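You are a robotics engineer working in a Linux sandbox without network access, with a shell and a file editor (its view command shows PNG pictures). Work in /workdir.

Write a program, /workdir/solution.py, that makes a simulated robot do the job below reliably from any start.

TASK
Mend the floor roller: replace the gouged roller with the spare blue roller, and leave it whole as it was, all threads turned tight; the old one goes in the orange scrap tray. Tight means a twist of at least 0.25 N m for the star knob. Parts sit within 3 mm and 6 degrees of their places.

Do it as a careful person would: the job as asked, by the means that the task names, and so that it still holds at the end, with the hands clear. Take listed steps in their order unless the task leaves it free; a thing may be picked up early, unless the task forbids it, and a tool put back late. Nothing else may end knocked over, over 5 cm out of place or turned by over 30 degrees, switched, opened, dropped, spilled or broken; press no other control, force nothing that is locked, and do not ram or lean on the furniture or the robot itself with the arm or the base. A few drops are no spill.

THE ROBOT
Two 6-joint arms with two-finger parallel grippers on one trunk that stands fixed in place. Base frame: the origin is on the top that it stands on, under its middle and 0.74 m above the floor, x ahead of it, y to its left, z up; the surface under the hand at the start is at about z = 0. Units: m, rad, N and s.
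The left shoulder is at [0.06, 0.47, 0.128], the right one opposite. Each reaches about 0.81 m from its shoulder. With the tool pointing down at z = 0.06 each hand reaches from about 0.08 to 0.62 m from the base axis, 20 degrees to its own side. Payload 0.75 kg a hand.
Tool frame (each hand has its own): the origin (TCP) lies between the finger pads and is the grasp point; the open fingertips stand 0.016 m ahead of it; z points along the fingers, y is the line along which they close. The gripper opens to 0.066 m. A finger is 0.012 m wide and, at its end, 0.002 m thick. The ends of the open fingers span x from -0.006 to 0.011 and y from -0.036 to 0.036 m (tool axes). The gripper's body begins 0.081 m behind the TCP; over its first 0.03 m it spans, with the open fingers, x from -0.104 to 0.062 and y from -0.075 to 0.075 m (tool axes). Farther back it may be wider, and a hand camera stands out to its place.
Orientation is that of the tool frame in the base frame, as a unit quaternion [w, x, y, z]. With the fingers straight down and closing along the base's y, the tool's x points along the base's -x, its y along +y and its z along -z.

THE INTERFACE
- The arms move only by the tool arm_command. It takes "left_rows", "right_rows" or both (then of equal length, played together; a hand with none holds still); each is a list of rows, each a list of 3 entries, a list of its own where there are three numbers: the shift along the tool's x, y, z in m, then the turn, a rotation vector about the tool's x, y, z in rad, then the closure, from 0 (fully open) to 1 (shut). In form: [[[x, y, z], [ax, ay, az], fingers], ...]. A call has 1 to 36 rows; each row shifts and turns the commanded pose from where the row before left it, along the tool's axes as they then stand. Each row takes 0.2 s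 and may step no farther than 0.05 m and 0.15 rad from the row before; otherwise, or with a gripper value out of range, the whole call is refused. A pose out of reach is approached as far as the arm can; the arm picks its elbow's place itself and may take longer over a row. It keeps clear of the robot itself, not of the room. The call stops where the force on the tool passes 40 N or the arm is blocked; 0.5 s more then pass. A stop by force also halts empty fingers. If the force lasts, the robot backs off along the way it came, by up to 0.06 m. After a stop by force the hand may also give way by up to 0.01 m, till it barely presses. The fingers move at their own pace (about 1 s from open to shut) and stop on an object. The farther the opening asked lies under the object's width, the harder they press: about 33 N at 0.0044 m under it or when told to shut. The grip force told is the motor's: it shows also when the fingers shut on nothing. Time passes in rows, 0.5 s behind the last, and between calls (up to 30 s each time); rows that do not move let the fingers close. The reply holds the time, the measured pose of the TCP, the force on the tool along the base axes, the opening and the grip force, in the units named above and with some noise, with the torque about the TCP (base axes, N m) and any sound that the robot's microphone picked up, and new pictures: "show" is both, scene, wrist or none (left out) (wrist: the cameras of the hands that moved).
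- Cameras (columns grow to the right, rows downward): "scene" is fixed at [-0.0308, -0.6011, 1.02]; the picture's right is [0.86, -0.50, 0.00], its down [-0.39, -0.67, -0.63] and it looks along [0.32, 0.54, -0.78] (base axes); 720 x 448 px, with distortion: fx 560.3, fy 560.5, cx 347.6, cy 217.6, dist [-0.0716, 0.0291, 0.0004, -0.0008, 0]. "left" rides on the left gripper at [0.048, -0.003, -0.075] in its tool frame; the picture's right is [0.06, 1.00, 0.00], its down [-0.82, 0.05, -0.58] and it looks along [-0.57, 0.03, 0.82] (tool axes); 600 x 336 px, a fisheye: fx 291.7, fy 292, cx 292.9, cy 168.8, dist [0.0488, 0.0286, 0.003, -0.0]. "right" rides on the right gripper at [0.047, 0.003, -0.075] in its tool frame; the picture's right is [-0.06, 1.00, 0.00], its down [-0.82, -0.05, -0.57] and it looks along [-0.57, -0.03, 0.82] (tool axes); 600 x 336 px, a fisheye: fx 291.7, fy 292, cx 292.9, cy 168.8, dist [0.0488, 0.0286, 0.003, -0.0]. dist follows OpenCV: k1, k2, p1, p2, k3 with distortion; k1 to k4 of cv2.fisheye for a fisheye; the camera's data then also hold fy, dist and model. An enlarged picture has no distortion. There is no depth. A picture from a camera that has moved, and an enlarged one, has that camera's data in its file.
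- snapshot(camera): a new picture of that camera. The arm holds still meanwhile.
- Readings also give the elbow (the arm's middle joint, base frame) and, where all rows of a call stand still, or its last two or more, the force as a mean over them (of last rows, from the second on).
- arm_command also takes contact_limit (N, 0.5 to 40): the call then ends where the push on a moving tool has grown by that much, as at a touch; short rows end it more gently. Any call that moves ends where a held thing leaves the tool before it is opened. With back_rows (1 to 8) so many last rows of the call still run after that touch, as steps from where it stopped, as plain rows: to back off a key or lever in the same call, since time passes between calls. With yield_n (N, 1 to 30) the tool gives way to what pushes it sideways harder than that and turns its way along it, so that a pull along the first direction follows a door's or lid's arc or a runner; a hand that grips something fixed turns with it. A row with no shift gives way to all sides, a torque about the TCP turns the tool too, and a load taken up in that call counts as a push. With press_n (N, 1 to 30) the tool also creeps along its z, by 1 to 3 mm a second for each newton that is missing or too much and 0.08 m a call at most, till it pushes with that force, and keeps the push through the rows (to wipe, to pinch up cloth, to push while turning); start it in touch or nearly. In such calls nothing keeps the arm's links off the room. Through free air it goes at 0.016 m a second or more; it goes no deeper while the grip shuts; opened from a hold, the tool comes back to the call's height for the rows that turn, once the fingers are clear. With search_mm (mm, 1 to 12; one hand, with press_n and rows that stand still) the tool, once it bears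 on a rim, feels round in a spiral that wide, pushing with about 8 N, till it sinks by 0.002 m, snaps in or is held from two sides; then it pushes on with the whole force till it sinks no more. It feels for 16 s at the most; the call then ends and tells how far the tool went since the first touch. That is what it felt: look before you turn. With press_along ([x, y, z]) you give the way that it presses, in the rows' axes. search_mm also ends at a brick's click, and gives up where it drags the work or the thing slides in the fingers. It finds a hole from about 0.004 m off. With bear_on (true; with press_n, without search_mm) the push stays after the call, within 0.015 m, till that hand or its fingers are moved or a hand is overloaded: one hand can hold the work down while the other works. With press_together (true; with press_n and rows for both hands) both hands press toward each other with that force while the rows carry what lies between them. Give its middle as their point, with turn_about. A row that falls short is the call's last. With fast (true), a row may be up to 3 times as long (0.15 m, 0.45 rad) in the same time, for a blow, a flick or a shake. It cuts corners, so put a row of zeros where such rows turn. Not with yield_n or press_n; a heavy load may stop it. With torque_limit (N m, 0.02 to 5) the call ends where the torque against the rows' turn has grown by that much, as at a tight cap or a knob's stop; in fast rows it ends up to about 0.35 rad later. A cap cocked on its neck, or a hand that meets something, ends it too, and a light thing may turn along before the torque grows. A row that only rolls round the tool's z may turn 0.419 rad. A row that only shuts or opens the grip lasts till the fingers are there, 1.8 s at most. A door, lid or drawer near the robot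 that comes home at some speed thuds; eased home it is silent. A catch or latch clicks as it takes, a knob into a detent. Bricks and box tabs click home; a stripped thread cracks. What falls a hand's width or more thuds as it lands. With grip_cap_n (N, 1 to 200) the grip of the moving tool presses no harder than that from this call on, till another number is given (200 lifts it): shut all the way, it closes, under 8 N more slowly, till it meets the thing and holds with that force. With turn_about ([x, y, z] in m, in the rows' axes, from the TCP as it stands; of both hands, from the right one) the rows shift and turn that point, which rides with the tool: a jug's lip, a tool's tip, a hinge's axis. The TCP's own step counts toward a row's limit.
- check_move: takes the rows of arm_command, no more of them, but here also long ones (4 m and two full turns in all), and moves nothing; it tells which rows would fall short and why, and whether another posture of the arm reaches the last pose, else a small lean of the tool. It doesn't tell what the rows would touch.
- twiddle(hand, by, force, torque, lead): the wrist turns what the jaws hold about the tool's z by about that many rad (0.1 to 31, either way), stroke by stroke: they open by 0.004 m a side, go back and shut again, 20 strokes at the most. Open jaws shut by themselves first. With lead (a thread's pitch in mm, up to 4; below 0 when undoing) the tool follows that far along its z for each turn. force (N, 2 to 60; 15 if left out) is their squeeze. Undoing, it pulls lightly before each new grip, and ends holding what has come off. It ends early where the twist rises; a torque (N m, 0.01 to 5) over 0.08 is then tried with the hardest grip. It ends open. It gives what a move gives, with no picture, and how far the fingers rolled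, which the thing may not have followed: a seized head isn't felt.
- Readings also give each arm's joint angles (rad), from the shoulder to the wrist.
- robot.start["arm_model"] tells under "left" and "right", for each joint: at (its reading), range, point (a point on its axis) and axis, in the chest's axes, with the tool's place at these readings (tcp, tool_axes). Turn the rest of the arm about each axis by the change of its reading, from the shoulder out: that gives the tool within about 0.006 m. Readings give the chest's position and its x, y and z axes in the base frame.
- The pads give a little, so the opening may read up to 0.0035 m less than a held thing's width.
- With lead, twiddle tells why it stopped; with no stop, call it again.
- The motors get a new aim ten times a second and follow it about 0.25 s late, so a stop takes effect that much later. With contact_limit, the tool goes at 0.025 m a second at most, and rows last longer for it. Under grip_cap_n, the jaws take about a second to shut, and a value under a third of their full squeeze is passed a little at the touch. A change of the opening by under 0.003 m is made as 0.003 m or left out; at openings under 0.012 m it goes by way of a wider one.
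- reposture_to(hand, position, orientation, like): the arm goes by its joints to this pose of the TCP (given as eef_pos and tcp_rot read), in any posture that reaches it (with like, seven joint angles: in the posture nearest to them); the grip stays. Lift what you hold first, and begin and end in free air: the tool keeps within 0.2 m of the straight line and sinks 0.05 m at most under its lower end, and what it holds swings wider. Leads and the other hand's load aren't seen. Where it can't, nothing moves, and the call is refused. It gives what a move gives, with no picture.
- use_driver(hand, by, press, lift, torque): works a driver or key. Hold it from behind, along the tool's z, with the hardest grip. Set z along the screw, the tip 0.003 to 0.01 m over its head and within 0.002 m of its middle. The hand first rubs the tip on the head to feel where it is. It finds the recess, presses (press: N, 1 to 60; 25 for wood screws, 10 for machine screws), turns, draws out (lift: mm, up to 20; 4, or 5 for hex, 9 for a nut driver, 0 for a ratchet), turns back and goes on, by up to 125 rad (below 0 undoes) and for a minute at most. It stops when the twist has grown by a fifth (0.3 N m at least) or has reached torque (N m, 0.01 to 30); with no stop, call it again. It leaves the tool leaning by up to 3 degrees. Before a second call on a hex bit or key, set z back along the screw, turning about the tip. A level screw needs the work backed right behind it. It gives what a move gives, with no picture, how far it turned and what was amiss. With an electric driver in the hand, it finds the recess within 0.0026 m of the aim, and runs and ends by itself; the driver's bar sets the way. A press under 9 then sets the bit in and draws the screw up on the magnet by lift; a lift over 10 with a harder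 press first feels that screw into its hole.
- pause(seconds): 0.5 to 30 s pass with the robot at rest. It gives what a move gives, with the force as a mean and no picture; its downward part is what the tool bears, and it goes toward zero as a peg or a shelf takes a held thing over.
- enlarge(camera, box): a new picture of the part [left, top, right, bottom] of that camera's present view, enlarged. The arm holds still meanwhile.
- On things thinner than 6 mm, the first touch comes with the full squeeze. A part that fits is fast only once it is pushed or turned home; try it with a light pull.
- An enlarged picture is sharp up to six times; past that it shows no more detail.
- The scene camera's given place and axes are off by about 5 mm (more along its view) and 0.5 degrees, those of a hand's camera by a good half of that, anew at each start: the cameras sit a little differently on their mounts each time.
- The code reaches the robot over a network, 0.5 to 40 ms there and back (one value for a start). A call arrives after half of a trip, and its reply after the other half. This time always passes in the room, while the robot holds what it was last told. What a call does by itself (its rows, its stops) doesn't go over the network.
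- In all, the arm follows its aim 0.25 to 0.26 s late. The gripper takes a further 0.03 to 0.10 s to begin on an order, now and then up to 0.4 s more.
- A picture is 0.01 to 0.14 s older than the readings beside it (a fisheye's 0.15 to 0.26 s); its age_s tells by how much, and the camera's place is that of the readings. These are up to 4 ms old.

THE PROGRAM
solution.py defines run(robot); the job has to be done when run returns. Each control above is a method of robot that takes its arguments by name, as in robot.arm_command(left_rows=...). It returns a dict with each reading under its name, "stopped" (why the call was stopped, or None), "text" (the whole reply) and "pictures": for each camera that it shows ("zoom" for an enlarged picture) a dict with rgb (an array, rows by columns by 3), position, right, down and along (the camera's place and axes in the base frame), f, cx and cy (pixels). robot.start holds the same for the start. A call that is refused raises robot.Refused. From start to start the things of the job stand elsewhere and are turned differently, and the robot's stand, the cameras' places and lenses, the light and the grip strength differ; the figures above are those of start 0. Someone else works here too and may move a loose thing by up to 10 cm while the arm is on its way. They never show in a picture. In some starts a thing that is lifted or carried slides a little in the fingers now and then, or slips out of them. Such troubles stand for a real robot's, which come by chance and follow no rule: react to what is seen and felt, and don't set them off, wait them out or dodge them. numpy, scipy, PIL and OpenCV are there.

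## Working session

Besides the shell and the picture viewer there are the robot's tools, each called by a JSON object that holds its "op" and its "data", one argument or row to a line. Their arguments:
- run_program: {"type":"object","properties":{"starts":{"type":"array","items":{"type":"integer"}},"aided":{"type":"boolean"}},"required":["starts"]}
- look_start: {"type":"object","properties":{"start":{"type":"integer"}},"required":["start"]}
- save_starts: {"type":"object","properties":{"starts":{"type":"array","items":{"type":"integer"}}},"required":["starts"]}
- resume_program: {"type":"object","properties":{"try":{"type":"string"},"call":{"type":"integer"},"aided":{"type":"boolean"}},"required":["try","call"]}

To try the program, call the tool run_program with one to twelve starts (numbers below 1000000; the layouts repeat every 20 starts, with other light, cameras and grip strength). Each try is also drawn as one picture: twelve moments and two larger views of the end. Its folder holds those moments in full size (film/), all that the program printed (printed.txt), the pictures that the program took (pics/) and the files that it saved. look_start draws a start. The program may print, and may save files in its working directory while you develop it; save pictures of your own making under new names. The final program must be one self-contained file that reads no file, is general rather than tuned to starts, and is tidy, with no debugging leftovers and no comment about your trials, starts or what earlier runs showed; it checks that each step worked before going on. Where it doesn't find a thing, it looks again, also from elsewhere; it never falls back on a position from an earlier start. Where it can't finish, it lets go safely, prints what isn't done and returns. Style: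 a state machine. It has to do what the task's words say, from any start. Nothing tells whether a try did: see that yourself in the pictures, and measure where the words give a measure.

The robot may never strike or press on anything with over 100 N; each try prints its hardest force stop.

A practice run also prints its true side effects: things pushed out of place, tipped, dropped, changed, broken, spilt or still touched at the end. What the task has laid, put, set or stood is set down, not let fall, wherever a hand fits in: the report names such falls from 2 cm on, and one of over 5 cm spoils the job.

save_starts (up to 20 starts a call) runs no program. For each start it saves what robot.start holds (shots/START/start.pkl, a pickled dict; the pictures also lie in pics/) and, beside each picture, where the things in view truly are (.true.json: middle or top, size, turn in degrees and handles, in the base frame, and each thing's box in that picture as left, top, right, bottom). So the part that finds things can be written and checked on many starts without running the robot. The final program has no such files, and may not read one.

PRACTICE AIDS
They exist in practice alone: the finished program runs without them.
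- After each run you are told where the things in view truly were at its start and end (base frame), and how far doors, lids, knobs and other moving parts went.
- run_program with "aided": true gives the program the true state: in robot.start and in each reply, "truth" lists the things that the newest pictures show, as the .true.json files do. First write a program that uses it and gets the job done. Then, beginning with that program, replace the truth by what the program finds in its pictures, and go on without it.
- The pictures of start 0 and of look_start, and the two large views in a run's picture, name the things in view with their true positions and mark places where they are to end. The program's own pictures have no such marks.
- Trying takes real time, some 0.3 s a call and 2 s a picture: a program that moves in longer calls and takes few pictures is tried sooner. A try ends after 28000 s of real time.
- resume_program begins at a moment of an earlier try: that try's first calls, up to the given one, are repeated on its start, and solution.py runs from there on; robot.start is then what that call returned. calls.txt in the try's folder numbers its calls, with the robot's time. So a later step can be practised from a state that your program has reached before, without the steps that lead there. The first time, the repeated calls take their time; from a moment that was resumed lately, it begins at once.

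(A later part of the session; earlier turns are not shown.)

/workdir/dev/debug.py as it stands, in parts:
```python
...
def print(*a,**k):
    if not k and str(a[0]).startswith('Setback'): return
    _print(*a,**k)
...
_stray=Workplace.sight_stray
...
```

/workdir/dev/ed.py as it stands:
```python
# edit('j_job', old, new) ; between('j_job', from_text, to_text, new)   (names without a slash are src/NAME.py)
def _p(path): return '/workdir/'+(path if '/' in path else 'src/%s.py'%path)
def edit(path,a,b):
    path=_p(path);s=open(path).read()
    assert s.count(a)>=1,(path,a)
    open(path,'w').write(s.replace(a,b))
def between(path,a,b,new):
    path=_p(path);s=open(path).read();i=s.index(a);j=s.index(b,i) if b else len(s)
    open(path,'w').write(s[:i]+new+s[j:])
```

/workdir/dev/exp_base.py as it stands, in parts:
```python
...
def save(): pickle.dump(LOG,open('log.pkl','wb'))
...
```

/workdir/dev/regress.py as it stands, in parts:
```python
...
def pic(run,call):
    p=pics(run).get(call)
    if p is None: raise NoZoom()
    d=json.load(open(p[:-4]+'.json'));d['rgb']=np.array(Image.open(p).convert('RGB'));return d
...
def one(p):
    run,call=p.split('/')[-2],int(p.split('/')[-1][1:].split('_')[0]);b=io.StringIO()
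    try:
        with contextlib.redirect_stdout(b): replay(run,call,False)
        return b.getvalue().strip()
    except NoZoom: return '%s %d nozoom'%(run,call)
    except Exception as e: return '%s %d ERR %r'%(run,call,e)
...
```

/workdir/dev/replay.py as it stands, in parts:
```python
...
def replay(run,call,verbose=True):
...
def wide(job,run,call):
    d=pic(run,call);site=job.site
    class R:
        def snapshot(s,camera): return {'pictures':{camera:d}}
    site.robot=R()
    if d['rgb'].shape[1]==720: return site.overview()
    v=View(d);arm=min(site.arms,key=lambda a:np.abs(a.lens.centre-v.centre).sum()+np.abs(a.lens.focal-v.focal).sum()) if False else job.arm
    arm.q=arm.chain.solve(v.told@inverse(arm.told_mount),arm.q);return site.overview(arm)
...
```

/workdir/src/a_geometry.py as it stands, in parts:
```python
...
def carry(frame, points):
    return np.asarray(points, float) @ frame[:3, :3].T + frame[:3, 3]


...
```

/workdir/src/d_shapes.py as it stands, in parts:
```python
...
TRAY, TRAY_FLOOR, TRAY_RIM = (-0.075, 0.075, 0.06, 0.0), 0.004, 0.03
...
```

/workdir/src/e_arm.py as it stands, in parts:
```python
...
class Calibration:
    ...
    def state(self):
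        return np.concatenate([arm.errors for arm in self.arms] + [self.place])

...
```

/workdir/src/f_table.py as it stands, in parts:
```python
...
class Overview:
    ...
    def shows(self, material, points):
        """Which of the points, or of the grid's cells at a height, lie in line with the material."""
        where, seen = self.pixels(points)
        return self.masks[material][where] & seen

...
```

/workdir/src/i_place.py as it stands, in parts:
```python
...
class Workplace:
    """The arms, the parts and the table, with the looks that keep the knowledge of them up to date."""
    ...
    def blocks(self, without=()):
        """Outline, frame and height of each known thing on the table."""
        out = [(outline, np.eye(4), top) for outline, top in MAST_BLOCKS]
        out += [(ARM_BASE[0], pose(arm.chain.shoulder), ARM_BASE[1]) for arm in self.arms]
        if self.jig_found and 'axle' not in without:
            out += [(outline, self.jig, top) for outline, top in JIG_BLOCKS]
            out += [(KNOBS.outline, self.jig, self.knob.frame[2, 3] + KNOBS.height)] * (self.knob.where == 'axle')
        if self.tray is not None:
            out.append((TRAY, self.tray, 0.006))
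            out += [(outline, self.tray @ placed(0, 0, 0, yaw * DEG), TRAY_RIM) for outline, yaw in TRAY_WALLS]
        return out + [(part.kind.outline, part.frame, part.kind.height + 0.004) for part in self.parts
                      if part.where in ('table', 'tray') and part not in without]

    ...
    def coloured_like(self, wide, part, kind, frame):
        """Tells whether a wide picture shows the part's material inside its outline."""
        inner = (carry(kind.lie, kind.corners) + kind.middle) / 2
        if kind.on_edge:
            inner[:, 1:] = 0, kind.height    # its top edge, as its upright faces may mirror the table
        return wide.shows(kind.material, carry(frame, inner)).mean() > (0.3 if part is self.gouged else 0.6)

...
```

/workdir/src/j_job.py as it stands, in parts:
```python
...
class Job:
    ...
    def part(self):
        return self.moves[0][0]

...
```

```bash
cd /workdir && sed -n 331,641p src/j_job.py
```

```text
            arm.follow(way_up[::-1] + [kind.opening], free=False)
        if not self.holding(kind):
            raise Setback('the %s has not come up' % self.part.name)
        return self.check_tray if self.goal == 'tray' else self.bring

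    # ------------------------------------------------------------ states: putting a part

    def tool_for(self, height, shift=(0, 0, 0), yaw=0.0):
        """The tool's pose with the held part over its target, its underside at a height."""
        frame = self.target @ placed(0, 0, height - self.target[2, 3], yaw)
        return shifted(self.site.absolute(self.goal, frame), shift) @ inverse(self.arm.hold)

    def bring(self):
        """Carries the part to just above its target, and looks at how it lies in the hand."""
        site, arm = self.site, self.arm
        if self.target is None:
            raise Setback('there is no place in reach for the %s' % self.part.name)
        peek = site.jig[:3, 0] * self.part.kind.peek
        self.travel(self.tool_for(CLEAR, peek) if self.goal == 'axle' else self.tool_for(0.045))
        if not site.sight_load(arm) and self.goal == 'axle' or not self.holding(self.part.kind):
            raise Setback('the %s does not show in the hand' % self.part.name)
        if self.goal != 'axle':
            return self.set_down
        site.sight_jig(arm)
        return self.thread_on

    def check_tray(self):
        """Holds the roller high over the tray, where it hides little, and looks whether the tray is in its place."""
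        arm = self.arm
        way_up = [] if self.target is None else climb(arm, self.tool_for(0.045), 0.24)
        if way_up:
            self.travel(arm.chain.forward(way_up[-1] + arm.offsets))
        return self.bring if way_up and self.site.tray_in_place(arm) else self.search_tray

    def search_tray(self):
        """Finds the tray where it has been moved to; if this arm cannot reach it, the roller is set aside first."""
        site = self.site
        views = self.look_round(LOOKOUTS + MORE_LOOKOUTS) + [site.overview()]
        tray = find_tray(views)
        if tray is None:
            raise Setback('the scrap tray does not show')
        site.tray = tray
        if self.retarget() > 20:
            self.set_aside_first(relay=True)
            self.retarget()
        return self.bring

    def set_down(self):
        """Lowers the part till the table or the tray bears it."""
        arm, floor = self.arm, self.target[2, 3]
        arm.move(self.tool_for(floor + 0.012), 0.012)
        unborne = arm.force[2]
        for height in floor - np.arange(0.002, 0.02, 0.003):
            arm.move(self.tool_for(height), 0.004, free=False)
            reached = (arm.tool @ arm.hold)[2, 3]
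            if reached > floor + 0.011:
                raise Setback('something is in the way of the %s' % self.part.name)
            if reached > height + 0.0025 or arm.force[2] > unborne + 10:
                return self.release
        raise Setback('the %s finds nothing to stand on' % self.part.name)

    def thread_on(self):
        """Lowers the part over the stud and down to its seat; the knob only as far as its thread."""
        arm, part = self.arm, self.part
        if part.kind.peek:
            arm.move(self.tool_for(CLEAR), 0.012)
        arm.settle(self.tool_for(CLEAR - 0.002), 2 * MM, arm.hold[:3, 3], 2)
        self.hover(STUD_TOP + 0.004)
        if part is self.site.knob:
            return self.start_thread
        for rim in part.kind.rims:
            if not self.pass_rim(rim):
                if rim == PIN_TOP:
                    return self.release    # it hangs on the stud, where it can be taken afresh
                raise Setback('the %s does not go over the axle' % part.name)
        arm.move(self.tool_for(part.seat + 0.003), 0.01, free=False)
        arm.move(self.tool_for(part.seat - 0.002), 0.003, free=False)
        if abs(self.held_height() - part.seat) > 0.003:
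            raise Setback('the %s does not get down to its seat' % part.name)
        return self.release

    def hover(self, height, shift=(0, 0, 0), yaw=0.0):
        """Holds the part exactly over the axle, or a given bit off it."""
        arm, tool, free = self.arm, self.tool_for(height, shift, yaw), height > STUD_TOP
        arm.move(tool, 0.004, free=free)
        arm.settle(tool, 0.8 * MM, arm.hold[:3, 3], free=free)

    def pass_rim(self, rim):
        """Lowers the part past an edge, and tells whether it went; where it catches, tries a little to each side."""
        for attempt, aside in enumerate(1.3 * MM * np.array([(0, 0), (0, 0), (0, 1), (0, -1), (1, 0), (-1, 0)])):
            offset = {'yaw': (aside[0] + aside[1]) / PIN_X} if rim == PIN_TOP else {'shift': (*aside, 0)}
            if attempt or self.held_height() > rim + 0.008:
                self.hover(rim + 0.003, **offset)
            self.arm.move(self.tool_for(rim - 0.007, **offset), 0.003, free=False)
            if self.held_height() < rim - 0.0043:
                return True
        return False

    def release(self):
        """Lets go of the part and draws the hand up."""
        arm, part = self.arm, self.part
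        if arm.load:
            frame = arm.tool @ arm.hold
            part.frame = self.target if self.goal == 'axle' else placed(*frame[:3, 3], yaw_of(frame))
            part.where, part.doubt, part.handler, arm.load = self.goal, 0.002, arm, None
        arm.follow([arm.q, part.kind.opening], free=False)
        if part.kind.on_edge:
            return self.topple
        arm.move(shifted(arm.tool, UP * part.kind.standoff), 0.012, rest=2)
        return self.check

    def topple(self):
        """Lays a part that stands on its edge flat, by a push with one of the open fingers."""
        arm, part = self.arm, self.part
        edge, flat, across = part.kind, part.kinds[0], part.frame[:3, 1]
        arm.move(shifted(arm.tool, across * (edge.opening / 2 + 0.008)), 0.004, free=False)
        part.frame = shifted(part.frame, across * (edge.width + edge.height) / 2) @ pose(-flat.middle * [1, 1, 0])
        part.kind, part.doubt = flat, 0.008
        return self.release

    def check(self):
        """Looks whether the part is where it belongs."""
        site, arm, part = self.site, self.arm, self.part
        if self.goal == 'axle':
            found = site.sight_seated(arm, part) if site.sight_jig(arm) else None
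            if found is None or np.linalg.norm(found - UP * part.seat) > 0.003:
                raise Setback('the %s does not show on its seat' % part.name)
        elif not site.sight_resting(arm, part) or self.goal == 'tray' and not site.stands_in_tray(arm, part):
            return self.search
        return self.go_on

    def go_on(self):
        """Ends a move whose part is at its goal; one that has fallen over on the table is stood up first."""
        if self.part.where != self.goal or self.goal == 'table' and self.part.kind.tipped:
            return self.plan
        self.moves.pop(0)
        self.setbacks = 0
        return self.plan if self.moves else self.finish

    # ------------------------------------------------------------ states: the knob

    def arc(self, yaws, heights, step, hold=None):
        """Tool poses that turn the knob between two yaws while its underside goes between two heights."""
        grasp = KNOB_GRASP if hold is None else inverse(hold)
        yaws = yaws[0], yaws[0] + wrap(yaws[1] - yaws[0])
        count = max(1, math.ceil(abs(yaws[1] - yaws[0]) / step))
        return [self.site.jig @ placed(0, 0, z, yaw) @ grasp
                for yaw, z in np.linspace((yaws[0], heights[0]), (yaws[1], heights[1]), count + 1)[1:]]

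    def knob_pose(self, yaw, height):
        return self.site.jig @ placed(0, 0, height, yaw) @ KNOB_GRASP

    def hand_yaw(self):
        return yaw_of(inverse(self.site.jig) @ self.arm.tool @ inverse(KNOB_GRASP))

    def go_back(self, end, begin, height, rest=0):
        """Lets go of the knob and turns the hand back for another stroke."""
        poses = [self.knob_pose(end, height)] * 2 + [KNOBS.opening] + self.arc((end, begin), (height, height), 17 * DEG)
        self.arm.follow(self.arm.postures(poses), rest, free=False, fast=True)

    def comes_away(self, risen):
        """Tells whether the knob follows a pull that is too light to lift the frame out of its jig; it has already
        `risen` by that much more than its thread allows."""
        arm, before = self.arm, self.arm.tool
        arm.move(shifted(before, UP * 0.007), 0.004, free=False)
        rise = arm.tool[2, 3] - before[2, 3]
        return rise > 0.002 or risen + rise > 0.005

    def unscrew(self):
        """Turns the knob stroke by stroke, pulling lightly, till it comes away."""
        arm, knob = self.arm, self.site.knob
        middle, gives = yaw_of(knob.frame), []
        begin, end = middle, middle + SWING
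        for _ in range(30):
            height = min(knob.frame[2, 3] + RISE * (end - begin) / (2 * SWING), THREAD_TOP + 0.001)
            poses = self.arc((begin, end), (knob.frame[2, 3], height + 0.006), 17 * DEG)
            arm.follow(arm.postures([0.0] + poses), 1, free=False, fast=True)
            knob.frame = placed(0, 0, height, middle)
            if not self.holding(KNOBS):
                raise Setback('the fingers have lost the knob')
            gives.append(arm.tool[2, 3] - self.knob_pose(end, height)[2, 3])
            risen, loose_before = gives[-1] - np.median(gives), len(gives) == 1 and height > knob.seat + 0.003
            if (loose_before or risen > 0.002 or height > THREAD_TOP) and self.comes_away(risen):
                self.take_up(arm.tool @ inverse(KNOB_GRASP))
                arm.follow(arm.postures(self.arc((end, middle), (CLEAR, CLEAR), 8 * DEG)))
                return self.lift
            begin = middle - SWING
            self.go_back(end, begin, height)
        raise Setback('the knob does not come off')

    def start_thread(self):
        """Presses the knob lightly on its stud and gives it its first stroke."""
        arm, knob = self.arm, self.site.knob
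        middle = yaw_of(self.target)
        arm.move(self.tool_for(THREAD_TOP - 0.003), 0.003, free=False)
        poses = self.arc((middle, middle - SWING), (THREAD_TOP - 0.003,) * 2, 8 * DEG, arm.hold)
        arm.follow(arm.postures(poses), free=False)
        if self.held_height() > THREAD_TOP + 0.002:
            raise Setback('the knob does not go over its stud')
        knob.where, knob.frame, arm.load = 'axle', placed(0, 0, THREAD_TOP, middle), None
        self.go_back(middle - SWING, middle, THREAD_TOP, 2)
        self.sight_knob()
        return self.screw

    def screw(self):
        """Turns the knob down stroke by stroke; the last ones are slow and end where it is seated."""
        arm, knob = self.arm, self.site.knob
        middle = yaw_of(knob.frame)
        begin, end = middle, middle - SWING
        for stroke in range(1, 40):
            height = knob.frame[2, 3]
            near = height < knob.seat + 0.002
            poses = self.arc((begin, end), (height, height - 0.002), (6 if near else 17) * DEG)
            if near:
                arm.grip(0.0)
                if arm.drive(arm.postures(poses), torque_limit=SNUG):
                    knob.frame = placed(0, 0, knob.seat, middle)
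                    self.go_back(self.hand_yaw(), middle, knob.seat)
                    return self.tighten
            else:
                arm.follow(arm.postures([0.0] + poses), free=False, fast=True)
            if not self.holding(KNOBS):
                raise Setback('the fingers have lost the knob')
            knob.frame = placed(0, 0, max(height - RISE, knob.seat), middle)
            begin = middle + SWING
            self.go_back(end, begin, knob.frame[2, 3], 2 * (stroke % 3 == 0))
            if stroke % 3 == 0:
                self.sight_knob()
        raise Setback('the knob does not get down to the plate')

    def tighten(self):
        """Turns the knob on in small steps till it resists enough; it is tight once a fresh grip hardly turns it."""
        arm, knob = self.arm, self.site.knob
        middle = yaw_of(knob.frame)
        for _ in range(8):
            arm.get_in_step()
            arm.settle(self.knob_pose(middle, knob.seat), tries=2)
            arm.grip(0.0)
            for tool in self.arc((middle, middle - SWING), (knob.seat, knob.seat), 2.5 * DEG):
                arm.follow(arm.postures([tool]), free=False)
                twist = min(arm.moment @ UP, -arm.moment @ arm.tool[:3, 2])
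                if twist > TIGHT:
                    break
            if not self.holding(KNOBS):
                raise Setback('the fingers have lost the knob')
            end = self.hand_yaw()
            self.go_back(end, middle, knob.seat)
            if twist > TIGHT and wrap(middle - end) < 7 * DEG:
                return self.release
        raise Setback('the knob does not get tight')

    # ------------------------------------------------------------ states: setbacks and the end

    def recover(self):
        """After a setback: goes on with a part that is still in the hand, or else frees the hand and looks anew."""
        site, arm, part = self.site, self.arm, self.part
        if not self.surveyed:
            return self.survey
        if arm.load and self.holding(part.kind):
            if self.goal != 'table' and self.setbacks % 3 == 0:
                self.set_aside_first()
            elif self.goal == 'table' and self.target is not None:
                site.bare &= ~footprint(part.kind.outline, self.target)
            self.retarget()
            return self.search_tray if self.goal == 'tray' and not self.over_axle() else self.lift
        if arm.load:
            part.where, part.frame, part.handler, arm.load = 'unknown', arm.tool @ arm.hold, None, None
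        arm.follow([arm.q, part.kind.opening] + climb(arm, arm.tool, arm.tool[2, 3] + 0.04), free=False)
        if part.where in ('axle', 'unknown'):
            return self.search_axle
        return self.plan if self.setbacks % 2 else self.search

    def search_axle(self):
        """Looks whether the part is on the axle."""
        site, arm, part = self.site, self.arm, self.part
        self.look_down_on(site.jig[:2, 3], 0.35)
        if not site.sight_jig(arm, part):
            raise Setback('the floor roller does not show')
        if not site.sight_caught(arm, part):
            return self.search
        seated = self.goal == 'axle' and part.frame[2, 3] == part.seat and part is not site.knob
        return self.check if seated else self.plan

    def give_up(self):
        """Tells what is not done, and sets down what is in the hand."""
        arm, first = self.arm, not self.given_up
        if first:
            undone = ['putting the %s %s' % (part.name, GOALS[goal]) for part, goal in self.moves]
            print('Not done: %s.' % '; '.join(undone))
            self.given_up, self.setbacks, self.steps = True, TRIES - 2, 15
        if arm.load and first:
            self.moves = [(arm.load, 'table')]
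            if self.retarget() < math.inf:
                return self.lift
        with contextlib.suppress(Setback, self.robot.Refused):
            if arm.load:
                below = pose((*arm.tool[:2, 3], 0), arm.tool[:3, :3])
                arm.drive(climb(arm, below, arm.tool[2, 3])[::-1], contact_limit=20)
                arm.load = None
            arm.drive([arm.q, OPEN] + climb(arm, arm.tool, 0.3))
            self.retire()

    def finish(self):
        self.retire()
        if not self.given_up:
            print('The floor roller is mended.')


def run(robot):
    job = Job(robot)
    job.run(job.begin)
```

```bash
cd /workdir && cat src/g_parts.py src/h_room.py; cat dev/why.py dev/regress.py
```

```text
# ---------------------------------------------------------------- the loose parts

def grasp_pose(heading, tilt, tool_point, part_point):
    """The tool's pose in a part's frame, with a point of the tool on a point of the part."""
    return pose(part_point, tool_axes(heading * DEG, tilt * DEG)) @ pose(-np.asarray(tool_point, float))


def turns(count):
    return [placed(0, 0, 0, 2 * math.pi * k / count) for k in range(count)]


@dataclasses.dataclass(eq=False)
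class Kind:
    """A sort of part as it lies and is taken one way; its frame is level, on what bears it."""
    shape: list
    height: float
    outline: tuple        # seen from above, as `footprint` takes it
    width: float          # between the fingers
    opening: float        # of the fingers on their way to it
    standoff: float       # the hand's height over its grasp while it looks at it
    grasps: list          # poses of the tool to take it by
    turns: list           # frames, in its own, that give the same body
    leeway: float = 0.0   # how far the hand's heading may be from the handle's while the part is on the axle
    rims: tuple = ()      # heights at which it may catch on its way down the axle
    peek: float = 0.0     # how far past the axle it is held for a look at that, which it would hide
    tipped: float = 0.0   # the angle by which it has fallen over
    on_edge: bool = False  # whether that was about its x, onto a narrow edge, and not about its y
    then: 'Kind' = None   # how one that has fallen over is put down next
    penalty: float = 0.0  # what it costs to take it this way

    @property
    def middle(self):
        return np.array([(self.outline[0] + self.outline[1]) / 2, 0, self.height / 2])

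    @property
    def radius(self):
        return math.hypot((self.outline[1] - self.outline[0]) / 2 + self.outline[3], self.outline[2])

    @property
    def has_heading(self):
        return self.shape is PLATE or self.tipped > 0

    @property
    def material(self):
        return 'blue' if self.shape is ROLLER else 'grey'

    def corners(self):
        return np.vstack([solid.corners for solid in self.shape])

    def lie(self):
        """The pose of the shape in the frame."""
        turned = pose(rotation=spin(np.array([self.on_edge, not self.on_edge, 0]) * self.tipped * DEG))
        x, _, z = carry(turned, self.corners).T
        y = self.on_edge * self.width / 2
        return shifted(turned, (-(x.min() + x.max()) / 2, y, -z.min())) if self.tipped else turned

    @property
    def righted(self):
        """The kind as which it is put down, with that kind's frame in this one's."""
        then = self.then or self
        return then, self.lie @ inverse(then.lie)


def fallen(then, tipped, count, pinch, depth):
    """A part that has fallen over. The hand takes it leaning one way, and sets it down leaning the other way."""
    kind = dataclasses.replace(then, tipped=tipped, then=then, turns=turns(count), standoff=0.06,
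                               opening=min(then.width + 0.016, OPEN), rims=())
    x, y, z = carry(kind.lie, kind.corners).max(axis=0)
    kind.outline, kind.height = (-x, x, y, 0), z
    half = (tipped - then.tipped) / 2
    kind.grasps = [grasp_pose(heading, tilt - 8, (0.0035, 0, depth), carry(kind.lie, (0, 0, pinch)))
                   for heading, tilt in ((0, -half), (180, half))]
    return kind


KNOB_GRASP = grasp_pose(180, -22, (0, 0, 0), (0, 0, 0.0228))
ROLLERS = Kind(ROLLER, 0.058, (0, 0, 0, 0.025), 0.05, OPEN, 0.07,
               [grasp_pose(0, 50, (0.003, 0, 0.008), (0, 0, 0.045))], turns(36), 31 * DEG, (STUD_TOP, POST_TOP))
SPACERS = Kind(SPACER, 0.008, (0, 0, 0, 0.019), 0.038, 0.046, 0.045,
               [grasp_pose(180, -20, (0.0055, 0, 0.016), (0, 0, 0.0023))], turns(36), 21 * DEG, (STUD_TOP, POST_TOP))
PLATES = Kind(PLATE, 0.008, (-0.016, 0.058, 0.016, 0), 0.032, 0.046, 0.055,
              [grasp_pose(0, 30, (-0.0011, 0, 0.016), (0.02, 0, 0.0015))],
              [np.eye(4), placed(PIN_X, 0, 0, math.pi)], 5 * DEG, (STUD_TOP, PIN_TOP), 0.05)
PLATES_FROM_ABOVE = dataclasses.replace(PLATES, then=PLATES, penalty=6.0, grasps=[
    grasp_pose(0, tilt, (x, 0, 0.016), (0.02, 0, 0.0015)) for tilt, x in ((-30, 0.0086), (-10, 0.0086), (10, -0.0011))])
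PLATES_ON_EDGE = Kind(PLATE, 0.032, (-0.037, 0.037, 0.004, 0), 0.008, 0.046, 0.055,
                      [grasp_pose(0, tilt, (0.0035, 0, 0.016), (0, 0, 0.018)) for tilt in (-30, -10, 10, 30)],
                      turns(2), tipped=90, on_edge=True)
KNOBS = Kind(KNOB, 0.028, (0, 0, 0, 0.02), 0.038, 0.05, 0.045, [KNOB_GRASP], turns(36), math.pi, (THREAD_TOP,))
KNOBS_ON_EDGE = fallen(KNOBS, 90, 1, 0.021, 0.01)
LYING_ROLLERS = fallen(ROLLERS, 90, 2, 0.043, 0.008)
ROLLERS_BY_ENDS = dataclasses.replace(LYING_ROLLERS, width=0.058, then=None, penalty=6.0, grasps=[
    grasp_pose(90, tilt, (0.003, 0, 0.006), (0, 0, 0.034)) for tilt in (-30, -10, 10, 30)])
KINDS = [ROLLERS, LYING_ROLLERS, ROLLERS_BY_ENDS, SPACERS, PLATES, PLATES_FROM_ABOVE, PLATES_ON_EDGE,
         KNOBS, fallen(KNOBS, 54, 1, 0.021, 0.01), KNOBS_ON_EDGE, fallen(KNOBS_ON_EDGE, 180, 12, 0.019, 0.013)]


@dataclasses.dataclass(eq=False)
class Part:
    name: str
    kind: Kind
    seat: float                 # the height of its underside on the axle
    where: str = 'axle'         # or 'table', 'tray', 'hand', 'unknown'
    frame: np.ndarray = None    # on the axle in the jig's axes, else in the base frame
    doubt: float = 0.012        # how far it may be from that frame
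    handler: Arm = None         # the arm that put it there

    @property
    def kinds(self):
        """The ways it can lie, the upright one first."""
        return [kind for kind in KINDS if kind.shape is self.kind.shape]


# ---------------------------------------------------------------- keeping clear

def hand_balls(width):
    """Balls (x, y, z, radius) in the tool's axes that fill out the hand."""
    finger = [(0.004, 0.003, 0.008, 0.008), (0.001, 0.008, -0.012, 0.015), (0, 0.016, -0.04, 0.024),
              (0, 0.02, -0.065, 0.03)]
    balls = [(x, side * (width / 2 + y), z, radius) for x, y, z, radius in finger for side in (1, -1)]
    balls += [(0, y, -0.1, 0.03) for y in (-0.055, 0, 0.055)]
    return np.array(balls + [(0.048, 0, -0.082, 0.022), (-0.085, 0, -0.1, 0.028), (0, 0, -0.135, 0.045)])


def load_balls(kind, hold):
    """The same for a part held at `hold` in the tool's axes."""
    low, high, half, radius = kind.outline
    size = max(half, radius)
    points = [(x, 0, z) for x in (low + half, high - half) for z in (min(size, kind.height) / 2, kind.height / 2)]
    return np.column_stack([carry(hold, points), np.full(len(points), size * 1.1)])


def arm_balls(arm, q, balls):
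    """The hand's balls and those of the forearm in the base frame."""
    tool, points, _ = arm.chain.frames(q + arm.offsets)
    forearm = [np.append(points[3] + (points[2] - points[3]) * s, 0.042) for s in (0, 0.2, 0.4)]
    return np.vstack([np.column_stack([carry(tool, balls[:, :3]), balls[:, 3]]), forearm])


class Obstacles:
    """Distances to what stands on the table, from a map of heights."""

    LEVELS = np.arange(0.01, 0.4, 0.01)

    def __init__(self, heights):
        self.away = CELL * np.stack([cv2.distanceTransform((heights < z - 0.005).astype(np.uint8), cv2.DIST_L2, 5)
                                     for z in self.LEVELS], axis=-1)

    def gaps(self, balls):
        above = np.maximum(balls[..., 2:3] - self.LEVELS, 0)
        return np.hypot(self.away[cell_of(balls)], above).min(axis=-1) - balls[..., 3]


def strain(arm, poses, balls, obstacles):
    """How awkward it is for an arm to work through these tool poses; infinite where it cannot."""
    worst = 0.0
    for tool in poses:
        q = arm.posture(tool)
        cramped = np.linalg.norm(tool[:2, 3] - arm.chain.shoulder[:2]) < 0.14
        room = -1 if q is None or cramped else arm.chain.room(q)
        if room < 0.05 or (gaps := obstacles.gaps(arm_balls(arm, q, balls))).min() < -0.002:
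            return math.inf
        crowding = np.linalg.norm(np.maximum(0.035 - gaps, 0), 6) / 0.017
        stretch = max(0.75 - q[2] + arm.chain.crook, 0) / 0.2    # at full stretch, friction reads as a large force
        worst = max(worst, (max(0.35 - room, 0) / 0.2) ** 2 + stretch ** 2 + crowding ** 3 + 0.1 * q[3] ** 2)
    return worst


def sweep(a, b, bow=np.zeros((2, 6))):
    """Postures from a to b, with all joints turning evenly but for a bow, given as the sizes of two sine waves."""
    count = max(1, math.ceil(np.max((np.abs(b - a) + [2, 4] @ np.abs(bow)) / [0.07, 0.07, 0.08, 0.12, 0.12, 0.12])))
    share = np.linspace(0, 1, count + 1)[:, None]
    return list(a + (b - a) * share + np.sin(share * [math.pi, 2 * math.pi]) @ bow)


def climb(arm, tool, height, pace=0.025):
    """Postures from a pose straight up to a height, as far as they are in reach."""
    out = []
    for step in [tool] + line(tool, shifted(tool, UP * max(height - tool[2, 3], 0)), pace):
        q = arm.posture(step)
        if q is None or arm.chain.room(q) < (0.08 if out else 0.02):
            break
        if not out or np.abs(q - out[-1]).max() > 1e-4:
            out.append(q)
    return out


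def route(arm, target, balls, obstacles, shunned=None):
    """Postures that lead straight up, over or round whatever is in the way, and straight down to the target.

    Where they can, they also keep clear of a second set of obstacles, the `shunned` ones."""
    def gaps_along(postures, things=obstacles):
        clouds = np.array([arm_balls(arm, q, balls) for q in postures])
        return np.minimum(things.gaps(clouds), clouds[..., 2] - clouds[..., 3])

    def crowding(postures):
        rooms = [arm.chain.room(q) for q in postures]
        if min(rooms) < min(0.08, rooms[0], rooms[-1]):
            return math.inf
        return sum(weight * np.linalg.norm(np.maximum(0.025 - gaps_along(postures, things).min(axis=0), 0))
                   for weight, things in ((1.0, obstacles), (0.4, shunned)) if things)

    best = math.inf, None, None
    for height in np.arange(0.0, 0.43, 0.03):
        up, down = climb(arm, arm.tool, height) or [arm.q], climb(arm, target, height)
        if not down:
            raise Setback('a pose is out of the %s arm\'s reach' % arm.name)
        cost = crowding(sweep(up[-1], down[-1]))
        if cost < best[0] - 0.002 or best[1] is None:
            best = cost, up, down
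        if cost <= 0.002:
            break
    (cost, up, down), bow, chance = best, np.zeros((2, 6)), np.random.default_rng(0)
    least = crowding([up[-1], down[-1]])
    for size in np.geomspace(0.4, 0.05, 300):
        if cost < least + 0.008:
            break
        trial = bow + chance.normal(size=(2, 6)) * (chance.random((2, 6)) < 0.4) * size * [[1], [0.4]]
        trial_cost = crowding(sweep(up[-1], down[-1], trial)) + 0.003 * np.linalg.norm(trial)
        if trial_cost < cost:
            cost, bow = trial_cost, trial
    across = sweep(up[-1], down[-1], bow)
    gaps = gaps_along(across)
    if np.any(gaps < np.minimum(gaps[[0, -1]].min(axis=0), 0) - 0.005):
        raise Setback('the %s arm has no clear way' % arm.name)
    return up[1:] + across[len(up) == 1:] + down[::-1] * (len(down) > 1)
from st import *
import glob,re
def last_plan(run):
    L=open('/workdir/runs/%s/log.txt'%run).read()
    c=int(re.findall(r'\[(\d+)\]\s+!! Setback\(.no arm',L)[-1]);return state('/workdir/runs/%s/s%03d_plan.pkl'%(run,c))
if __name__=='__main__':
  for run in sys.argv[1:]:
    job=last_plan(run);part=job.part;site=job.site
    print(run,part.name,part.where,(part.frame[:3,3]*1e3).round(0),'yaw %.0f'%(yaw_of(part.frame)/DEG),'t',part.kind.tipped,'goal',job.goal,'jig',site.jig[:2,3].round(2))
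    for foreign in (1,0):
      obs=site.obstacles([part,part.where],foreign=foreign)
      for arm in site.arms:
        row=[]
        for kind in part.kinds:
            if kind.tipped!=part.kind.tipped: continue
            for g in kind.grasps:
                for turn in kind.turns:
                    res=[]
                    for up in (0,kind.standoff):
                        q=arm.posture(part.frame@turn@placed(0,0,up)@g)
                        if q is None: res.append('far');continue
                        gaps=obs.gaps(arm_balls(arm,q,hand_balls(kind.opening)));res.append('r%.2f g%d#%d'%(arm.chain.room(q),gaps.min()*1e3,gaps.argmin()))
                    row.append(res[0])
        print('  foreign',foreign,arm.name,' | '.join(row))
# regress.py GLOB... : replays all sight_stray calls; prints one line each
from replay import *
import replay as R_,glob,multiprocessing as mp,io,contextlib,functools
@functools.cache
def pics(run):
    calls=[l.split() for l in open(f'/workdir/runs/{run}/calls.txt') if l[0].isdigit()]
    ps=sorted(glob.glob(f'/workdir/runs/{run}/pics/*.png'),key=lambda p:int(p.split('/')[-1].split('_')[0]))
    shots=[int(c[0]) for c in calls if c[-1] in('snapshot','enlarge')]
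    return dict(zip(shots[::-1],ps[::-1]))
class NoZoom(Exception): pass
def pic(run,call):
    p=pics(run).get(call)
    if p is None: raise NoZoom()
    d=json.load(open(p[:-4]+'.json'));d['rgb']=np.array(Image.open(p).convert('RGB'));return d
R_.pic=pic
def one(p):
    run,call=p.split('/')[-2],int(p.split('/')[-1][1:].split('_')[0]);b=io.StringIO()
    try:
        with contextlib.redirect_stdout(b): replay(run,call,False)
        return b.getvalue().strip()
    except NoZoom: return '%s %d nozoom'%(run,call)
    except Exception as e: return '%s %d ERR %r'%(run,call,e)
if __name__=='__main__':
    cv2.setNumThreads(1)
    with mp.Pool(os.cpu_count()) as P:
        for l in P.imap(one,sorted(p for g in sys.argv[1:] for p in glob.glob('/workdir/runs/%s/s*_stray.pkl'%g))): print(l,flush=True)
```

```bash
cd /workdir && python3 - <<'E'
import sys; sys.path.insert(0,'dev')
from ed import *
edit('i_place',"""            out.append((TRAY, self.tray, 0.006))
""","""            out += [(TRAY, self.tray, 0.006)] * ('tray' not in without)
""")
edit('g_parts',"""    on_edge: bool = False  # whether""","""    on_edge: int = 0      # whether""") if False else None
E
dev/py dev/why.py 043_start41; cat dev/replay.py; sed -n 1,137p src/f_table.py
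```

```text
043_start41 side plate tray [ 252. -199.    3.] yaw 117 t 0.0 goal table jig [0.25 0.1 ]
  foreign 1 left far | r0.24 g10#4 | r0.24 g12#3 | far | far | far | far | far
  foreign 1 right r0.67 g0#4 | r0.83 g10#4 | r0.52 g12#3 | r0.67 g3#3 | r0.75 g6#3 | r0.69 g12#4 | r0.69 g6#3 | r0.91 g13#3
  foreign 0 left far | r0.24 g10#4 | r0.24 g12#3 | far | far | far | far | far
  foreign 0 right r0.67 g0#4 | r0.83 g10#4 | r0.52 g12#3 | r0.67 g3#3 | r0.75 g6#3 | r0.69 g12#4 | r0.69 g6#3 | r0.91 g13#3
# replay.py RUN CALL : replays sight_stray from the pickle at CALL with the pictures of the next two calls
from st import *
import json,subprocess,re
from PIL import Image
def pic(run,call):
    p=subprocess.run(['bash','-c','cd /workdir; . dev/picof.sh; f %s x %d'%(run,call)],capture_output=True,text=True).stdout.strip()
    d=json.load(open(p[:-4]+'.json'));d['rgb']=np.array(Image.open(p).convert('RGB'));return d
def replay(run,call,verbose=True):
    job=state('/workdir/runs/%s/s%03d_stray.pkl'%(run,call));site=job.site
    L=open('/workdir/runs/%s/log.txt'%run).read()
    m=re.search(r'\[(%d|%d)\]\s+stray at \[(.*?)\] (\w+)'%(call+1,call+2),L);place=np.array(m[2].split(),float)
    class R:
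        def snapshot(s,camera): return {'pictures':{camera:pic(run,call+1)}}
        def enlarge(s,camera,box): return {'pictures':{'zoom':pic(run,call+2)}}
    site.robot=R()
    fr=Workplace.fit_resting
    def spy(s,arm,view,part,kind,frame,doubt):
        sc,f=fr(s,arm,view,part,kind,frame,doubt)
        if verbose and sc>0.35: print('   t%d'%kind.tipped,doubt,'%.2f'%sc,(carry(f,kind.middle*[1,1,0])*1e3).round(0),'yaw %.0f'%(yaw_of(f)/DEG),'vacant',s.vacant()[cell_of(carry(f,kind.middle))])
        return sc,f
    Workplace.fit_resting=spy
    try: r=G['_stray'](site,job.arm,job.part,place)
    finally: Workplace.fit_resting=fr
    print(run,call,job.part.name,place,'was',m[3],'now',r,*([(job.part.frame[:3,3]*1e3).round(0),job.part.kind.tipped] if r else []))
    return job,r
if __name__=='__main__':
    for c in sys.argv[2:]: job,_=replay(sys.argv[1],int(c))
    print([(p.name,p.where,(p.frame[:3,3]*1e3).round(0)) for p in job.site.parts if p.where in('table','tray')],job.site.tray[:2,3])
def wide(job,run,call):
    d=pic(run,call);site=job.site
    class R:
        def snapshot(s,camera): return {'pictures':{camera:d}}
    site.robot=R()
    if d['rgb'].shape[1]==720: return site.overview()
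    v=View(d);arm=min(site.arms,key=lambda a:np.abs(a.lens.centre-v.centre).sum()+np.abs(a.lens.focal-v.focal).sum()) if False else job.arm
    arm.q=arm.chain.solve(v.told@inverse(arm.told_mount),arm.q);return site.overview(arm)
def show(views,material,name='/workdir/pics/z.png',h=0.004):
    out=[]
    for v in views:
        im=v.view.rgb.copy();im[v.masks[material]]=(im[v.masks[material]]*0.4+np.array([150,0,150])).astype(np.uint8);im[v.masks['bare']]=(im[v.masks['bare']]*0.6+np.array([0,60,0])).astype(np.uint8)
        out.append(cv2.resize(im,(640,380)))
    Image.fromarray(np.hstack(out)).save(name)


# ---------------------------------------------------------------- the table from above

CELL = 0.005
GRID = np.stack(np.meshgrid(np.arange(-0.2, 0.7, CELL), np.arange(-0.7, 0.7, CELL), indexing='ij'), axis=-1)
MIDDLE = (np.abs(GRID[..., 0] - 0.2) < 0.25) & (np.abs(GRID[..., 1]) < 0.35)
OUTSKIRTS = (np.abs(GRID[..., 0] - 0.21) > 0.39) | (np.abs(GRID[..., 1]) > 0.6)    # where the room may begin
TALL = 0.27    # the height allowed for what stands on the table and cannot be seen past


def cell_of(points):
    index = np.round((np.asarray(points)[..., :2] - GRID[0, 0]) / CELL).astype(int)
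    return tuple(np.moveaxis(np.clip(index, 0, np.array(GRID.shape[:2]) - 1), -1, 0))


def footprint(outline, frame, margin=0.0, cells=GRID):
    """The cells under an outline: a rounded rectangle, given as least x, greatest x, half width and radius."""
    x, y = np.moveaxis((cells - frame[:2, 3]) @ spin(UP * yaw_of(frame))[:2, :2], -1, 0)
    low, high, half, radius = outline
    return np.hypot(x - np.clip(x, low, high), y - np.clip(y, -half, half)) <= radius + margin + 1e-6


def stamp(outline, yaw=0.0, margin=0.0):
    return footprint(outline, placed(0, 0, 0, yaw), margin, np.moveaxis(np.mgrid[-22:23, -22:23], 0, -1) * CELL)


def mean_under(layer, kernel):
    return cv2.filter2D(layer.astype(np.float32), -1, (kernel / kernel.sum()).astype(np.float32),
                        borderType=cv2.BORDER_CONSTANT)


def peaks(score, floor, apart):
    """Places of the highest scores above a floor, the best first."""
    score = score.copy()
    while score.max() > floor:
        place = GRID[np.unravel_index(score.argmax(), score.shape)]
        yield place
        score[np.linalg.norm(GRID - place, axis=-1) < apart] = floor


class Overview:
    """A picture whose pixels are sorted by material, by how they differ from the cells `plain` of the table.

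    `camera` is a function that gives the camera's pose; `covers` lists (shape, frame in the camera's axes, margin)
    for what rides with the camera."""

    def __init__(self, view, camera, plain, covers=()):
        self.view, self.camera = view, camera
        pixels = np.stack(np.meshgrid(*(np.arange(0, n, 4) for n in view.size)), axis=-1)
        far = view.rays(pixels).reshape(-1, 3) * 0.3
        clear = np.ones(len(far), bool)
        for shape, frame, margin in covers:
            back = inverse(frame)
            for solid in shape:
                clear &= ~solid.hides(back[:3, 3], carry(back, far), margin)
        self.clear = cv2.resize(clear.reshape(pixels.shape[:2]).astype(np.uint8), tuple(view.size.tolist()))
        where, seen = self.pixels(0.0)
        table = np.median(view.log[where][seen & plain], axis=0) if (seen & plain).any() else 0.0
        red, green, blue = np.moveaxis(view.log - table, -1, 0)
        self.masks = {'bare': (np.abs(red - blue) < 0.2) & (np.abs(red - green) < 0.1) & (green > -0.6) & (green < 0.3),
                      'blue': (blue - red > 0.75) & (blue - green > 0.35),
                      'orange': (red - blue > 0.4) & (red - green > 0.15),
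                      'grey': np.abs(blue - red - 0.6) < 0.4}

    def pixels(self, points):
        """The pixels of points, or of the grid's cells at a height, and which of them are in sight."""
        if np.isscalar(points):
            points = np.concatenate([GRID, np.full(GRID.shape[:2] + (1,), points)], axis=-1)
        local = carry(inverse(self.camera()), points)
        u, v = np.moveaxis(np.round(self.view.project(local)).astype(int), -1, 0)
        where = np.clip(v, 0, self.view.size[1] - 1), np.clip(u, 0, self.view.size[0] - 1)
        return where, (where[0] == v) & (where[1] == u) & (local[..., 2] > 0.02) & (self.clear[where] > 0)

    def shows(self, material, points):
        """Which of the points, or of the grid's cells at a height, lie in line with the material."""
        where, seen = self.pixels(points)
        return self.masks[material][where] & seen

    def blocked(self, obstacles, height):
        """The cells of the grid that, at this height, lie behind an obstacle."""
        eye = self.camera()[:3, 3]
        slope = (eye[:2] - GRID) / (eye[2] - height)
        return np.any([obstacles.away[..., level][cell_of(GRID + slope * (z - height))] < 0.012
                       for level, z in enumerate(obstacles.LEVELS) if max(height + 0.005, 0.025) < z < eye[2]], axis=0)


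def bare_table(views, height=0.0):
    return np.any([view.shows('bare', height) for view in views], axis=0)


def stack_likeness(view):
    """From -1 to 1, how much each cell looks like the foot of the column of rollers."""
    rollers = [sum(view.shows('blue', z) * 1.0 - view.shows('bare', z) for z in heights) / 3
               for heights in ((0.025, 0.05, 0.075), (0.16, 0.185, 0.21))]
    return np.min([mean_under(roller, stamp((0, 0, 0, 0.02))) for roller in rollers], axis=0)


def find_stacks(views):
    """Likely places of the column of rollers, by views whose aim may be off by some centimetres."""
    scores = [stack_likeness(view) for view in views]
    slack = stamp((0, 0, 0, 0.03)).astype(np.uint8)
    return list(peaks(sum(cv2.dilate(score, slack) + 0.2 * score for score in scores), 0.3, 0.07))[:3]


def find_tray(views, least=0.35):
    """The tray's frame; None unless at `least` that share of it shows."""
    orange = np.clip(sum(view.shows('orange', 0.02) * 1.0 - view.shows('bare', 0.02) for view in views), -1, 1)
    best = least, None
    for yaw in np.arange(0, 180, 7.5) * DEG:
        score = mean_under(orange, stamp(TRAY, yaw))
        if score.max() > best[0]:
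            best = score.max(), placed(*GRID[score > score.max() - 0.02].mean(axis=0), 0, yaw)
    return best[1]


def find_loose(views, kind, obstacles, free):
    """Likely places, on the `free` cells, of the middle of a loose part; the likeliest first."""
    height, score = kind.height * (1 if kind.on_edge else 0.55), 0
    inner, around = stamp((0, 0, 0, min(kind.radius, 0.03))), stamp((0, 0, 0, 0.07)) & ~stamp((0, 0, 0, 0.055))
    fill = 0.3 if kind.on_edge else 1
    for view in views:
        in_sight = view.pixels(height)[1] & ~view.blocked(obstacles, height)
        shown = view.shows(kind.material, height) & in_sight
        outside = mean_under(shown, around) / (mean_under(in_sight, around) + 0.01)
        score += np.maximum(mean_under(shown, inner) / fill - 2 * outside, 0)
        free = free & (mean_under(view.shows('bare', height), stamp((0, 0, 0, 0.025))) < 0.97)
    return list(itertools.islice(peaks(score * free, 0.15, 0.05), 4))


def relief(views):
    """How high each cell may be built up: to the first height at which some view sees the bare table past it."""
    heights, closed = np.zeros(GRID.shape[:2]), np.ones(GRID.shape[:2], bool)
    for z in np.arange(0, TALL - 0.01, 0.03):
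        closed &= ~bare_table(views, z)
        heights[closed] = z + 0.03
    return cv2.morphologyEx(heights, cv2.MORPH_OPEN, np.ones((3, 3), np.uint8))
```

```bash
cd /workdir && cat > /tmp/t.py <<'E'
from regress import *
cl=Workplace.coloured_like
def spy(s,wide,part,kind,frame):
    inner=(carry(kind.lie,kind.corners)+kind.middle)/2
    pts=carry(frame,inner)
    print('  col',kind.tipped,{m:round(float(wide.shows(m,pts).mean()),2) for m in wide.masks})
    return cl(s,wide,part,kind,frame)
Workplace.coloured_like=spy
job,_=replay('043_start45',187)
Image.fromarray(np.hstack([cv2.resize(pic('043_start45',188)['rgb'],(800,448)),cv2.resize(pic('043_start45',189)['rgb'],(448,448))])).save('/workdir/pics/z.png')
E
dev/py /tmp/t.py | tail -40
```

```text
  col 0.0 {'bare': 0.14, 'blue': 0.26, 'orange': 0.0, 'grey': 0.51}
   t90 0.01 0.81 [ 417. -186.    7.] yaw 18 vacant True
  col 90 {'bare': 0.24, 'blue': 0.14, 'orange': 0.0, 'grey': 0.4}
   t90 0.01 0.81 [ 416. -186.    7.] yaw 18 vacant True
  col 90 {'bare': 0.24, 'blue': 0.12, 'orange': 0.0, 'grey': 0.42}
  col 90 {'bare': 0.35, 'blue': 0.18, 'orange': 0.0, 'grey': 0.18}
  col 90 {'bare': 0.1, 'blue': 0.41, 'orange': 0.0, 'grey': 0.6}
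  col 90 {'bare': 0.15, 'blue': 0.27, 'orange': 0.02, 'grey': 0.52}
  col 90 {'bare': 0.16, 'blue': 0.24, 'orange': 0.0, 'grey': 0.45}
  col 90 {'bare': 0.14, 'blue': 0.33, 'orange': 0.03, 'grey': 0.47}
   t90 0.003 0.82 [ 416. -186.    7.] yaw 18 vacant True
  col 90 {'bare': 0.23, 'blue': 0.14, 'orange': 0.0, 'grey': 0.42}
   t90 0.003 0.82 [ 416. -186.    7.] yaw 18 vacant True
  col 90 {'bare': 0.23, 'blue': 0.14, 'orange': 0.0, 'grey': 0.42}
  col 90 {'bare': 0.09, 'blue': 0.43, 'orange': 0.0, 'grey': 0.57}
043_start45 187 gouged roller [ 0.4  -0.19] was False now False
```

View /workdir/pics/z.png

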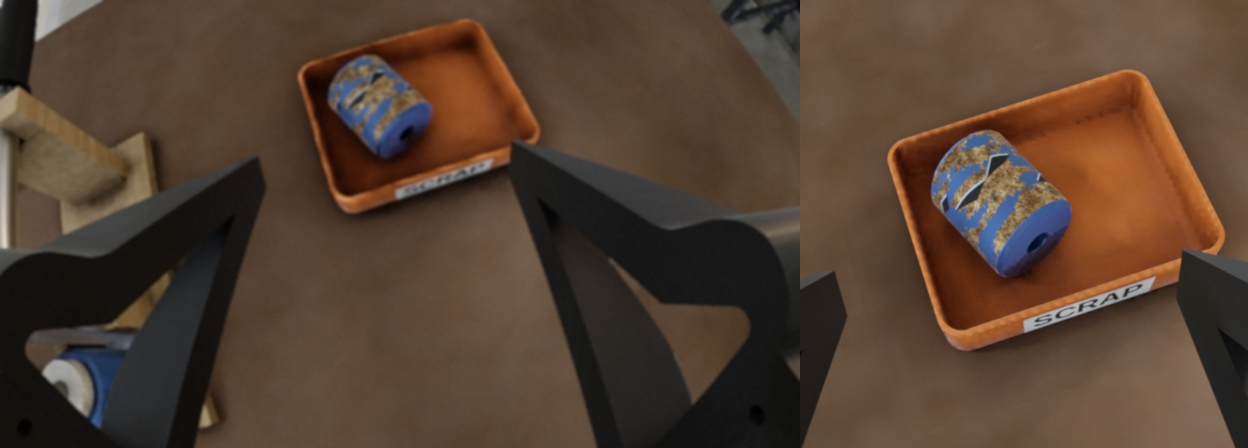

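```bash
cd /workdir && (time dev/py dev/regress.py '02[0-9]_*' '03[4569]_*' '04[0-3]_*' 2>&1 | grep gouged > /tmp/reg_before.txt) 2>&1 | grep real; wc -l /tmp/reg_before.txt
```

```text
Still running in the background as job /tmp/bash_jobs.1000/9d7ae05f0c54 (pid 14505).
```

```bash
cd /workdir && ls runs/0{2[0-9],3[4569],4[0-3]}_*/s*_stray.pkl 2>/dev/null | wc -l; nproc; uptime; ps aux | grep regress | head -5
```

```text
1147
2
 00:09:36 up 19:53,  0 users,  load average: 3.21, 3.16, 2.53
agent    14743  0.0  0.0   4320  2676 ?        S    00:09   0:00 grep regress
```

```bash
cd /workdir && kill -- -$(cat /tmp/bash_jobs.1000/9d7ae05f0c54/pid); python3 - <<'E'
import sys; sys.path.insert(0,'dev')
from ed import *
edit('i_place',"(0.3 if part is self.gouged else 0.6)","(0.1 if part is self.gouged else 0.6)")
E
cat > dev/reg_gouged.py <<'E'
from regress import *
def two(p):
    try:
        job=state(p)
        if job.part.name!='gouged roller': return None
    except Exception as e: return None
    return one(p)
if __name__=='__main__':
    cv2.setNumThreads(1)
    with mp.Pool(2) as P:
        for l in P.imap(two,sorted(p for g in sys.argv[1:] for p in glob.glob('/workdir/runs/%s/s*_stray.pkl'%g))):
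            if l: print(l,flush=True)
E
timeout 560 dev/py dev/reg_gouged.py '02[4-9]_*' '03[4569]_*' '04[0-3]_*' > /tmp/reg_g.txt 2>&1; wc -l /tmp/reg_g.txt; grep -c 'now True' /tmp/reg_g.txt; grep -E 'was False now True|was True now False|ERR' /tmp/reg_g.txt | cut -c1-150
```

```text
75 /tmp/reg_g.txt
23
043_start45 187 gouged roller [ 0.4  -0.19] was False now True [ 416. -186.    7.] 90
043_start45 206 gouged roller [ 0.38  -0.205] was False now True [ 416. -187.    6.] 90
043_start45 236 gouged roller [ 0.385 -0.17 ] was False now True [ 416. -188.    6.] 90
043_start45 240 gouged roller [ 0.41  -0.215] was False now True [ 416. -188.    7.] 90
043_start45 263 gouged roller [ 0.4  -0.19] was False now True [ 415. -187.    7.] 90
043_start45 286 gouged roller [ 0.4   -0.165] was False now True [ 416. -187.    7.] 90
043_start45 312 gouged roller [ 0.38  -0.205] was False now True [ 416. -186.    6.] 90
043_start45 338 gouged roller [ 0.4   -0.195] was False now True [ 417. -187.    6.] 90
043_start45 354 gouged roller [ 0.375 -0.195] was False now True [ 416. -186.    6.] 90
043_start45 412 gouged roller [ 0.4  -0.19] was False now True [ 415. -187.    8.] 90
043_start45 461 gouged roller [ 0.38  -0.205] was False now True [ 417. -187.    6.] 90
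043_start45 487 gouged roller [ 0.4   -0.195] was False now True [ 417. -187.    7.] 90
043_start45 503 gouged roller [ 0.375 -0.195] was False now True [ 416. -186.    6.] 90
043_start45 559 gouged roller [ 0.4  -0.19] was False now True [ 414. -187.    7.] 90
043_start45 609 gouged roller [ 0.375 -0.19 ] was False now True [ 416. -186.    6.] 90
```

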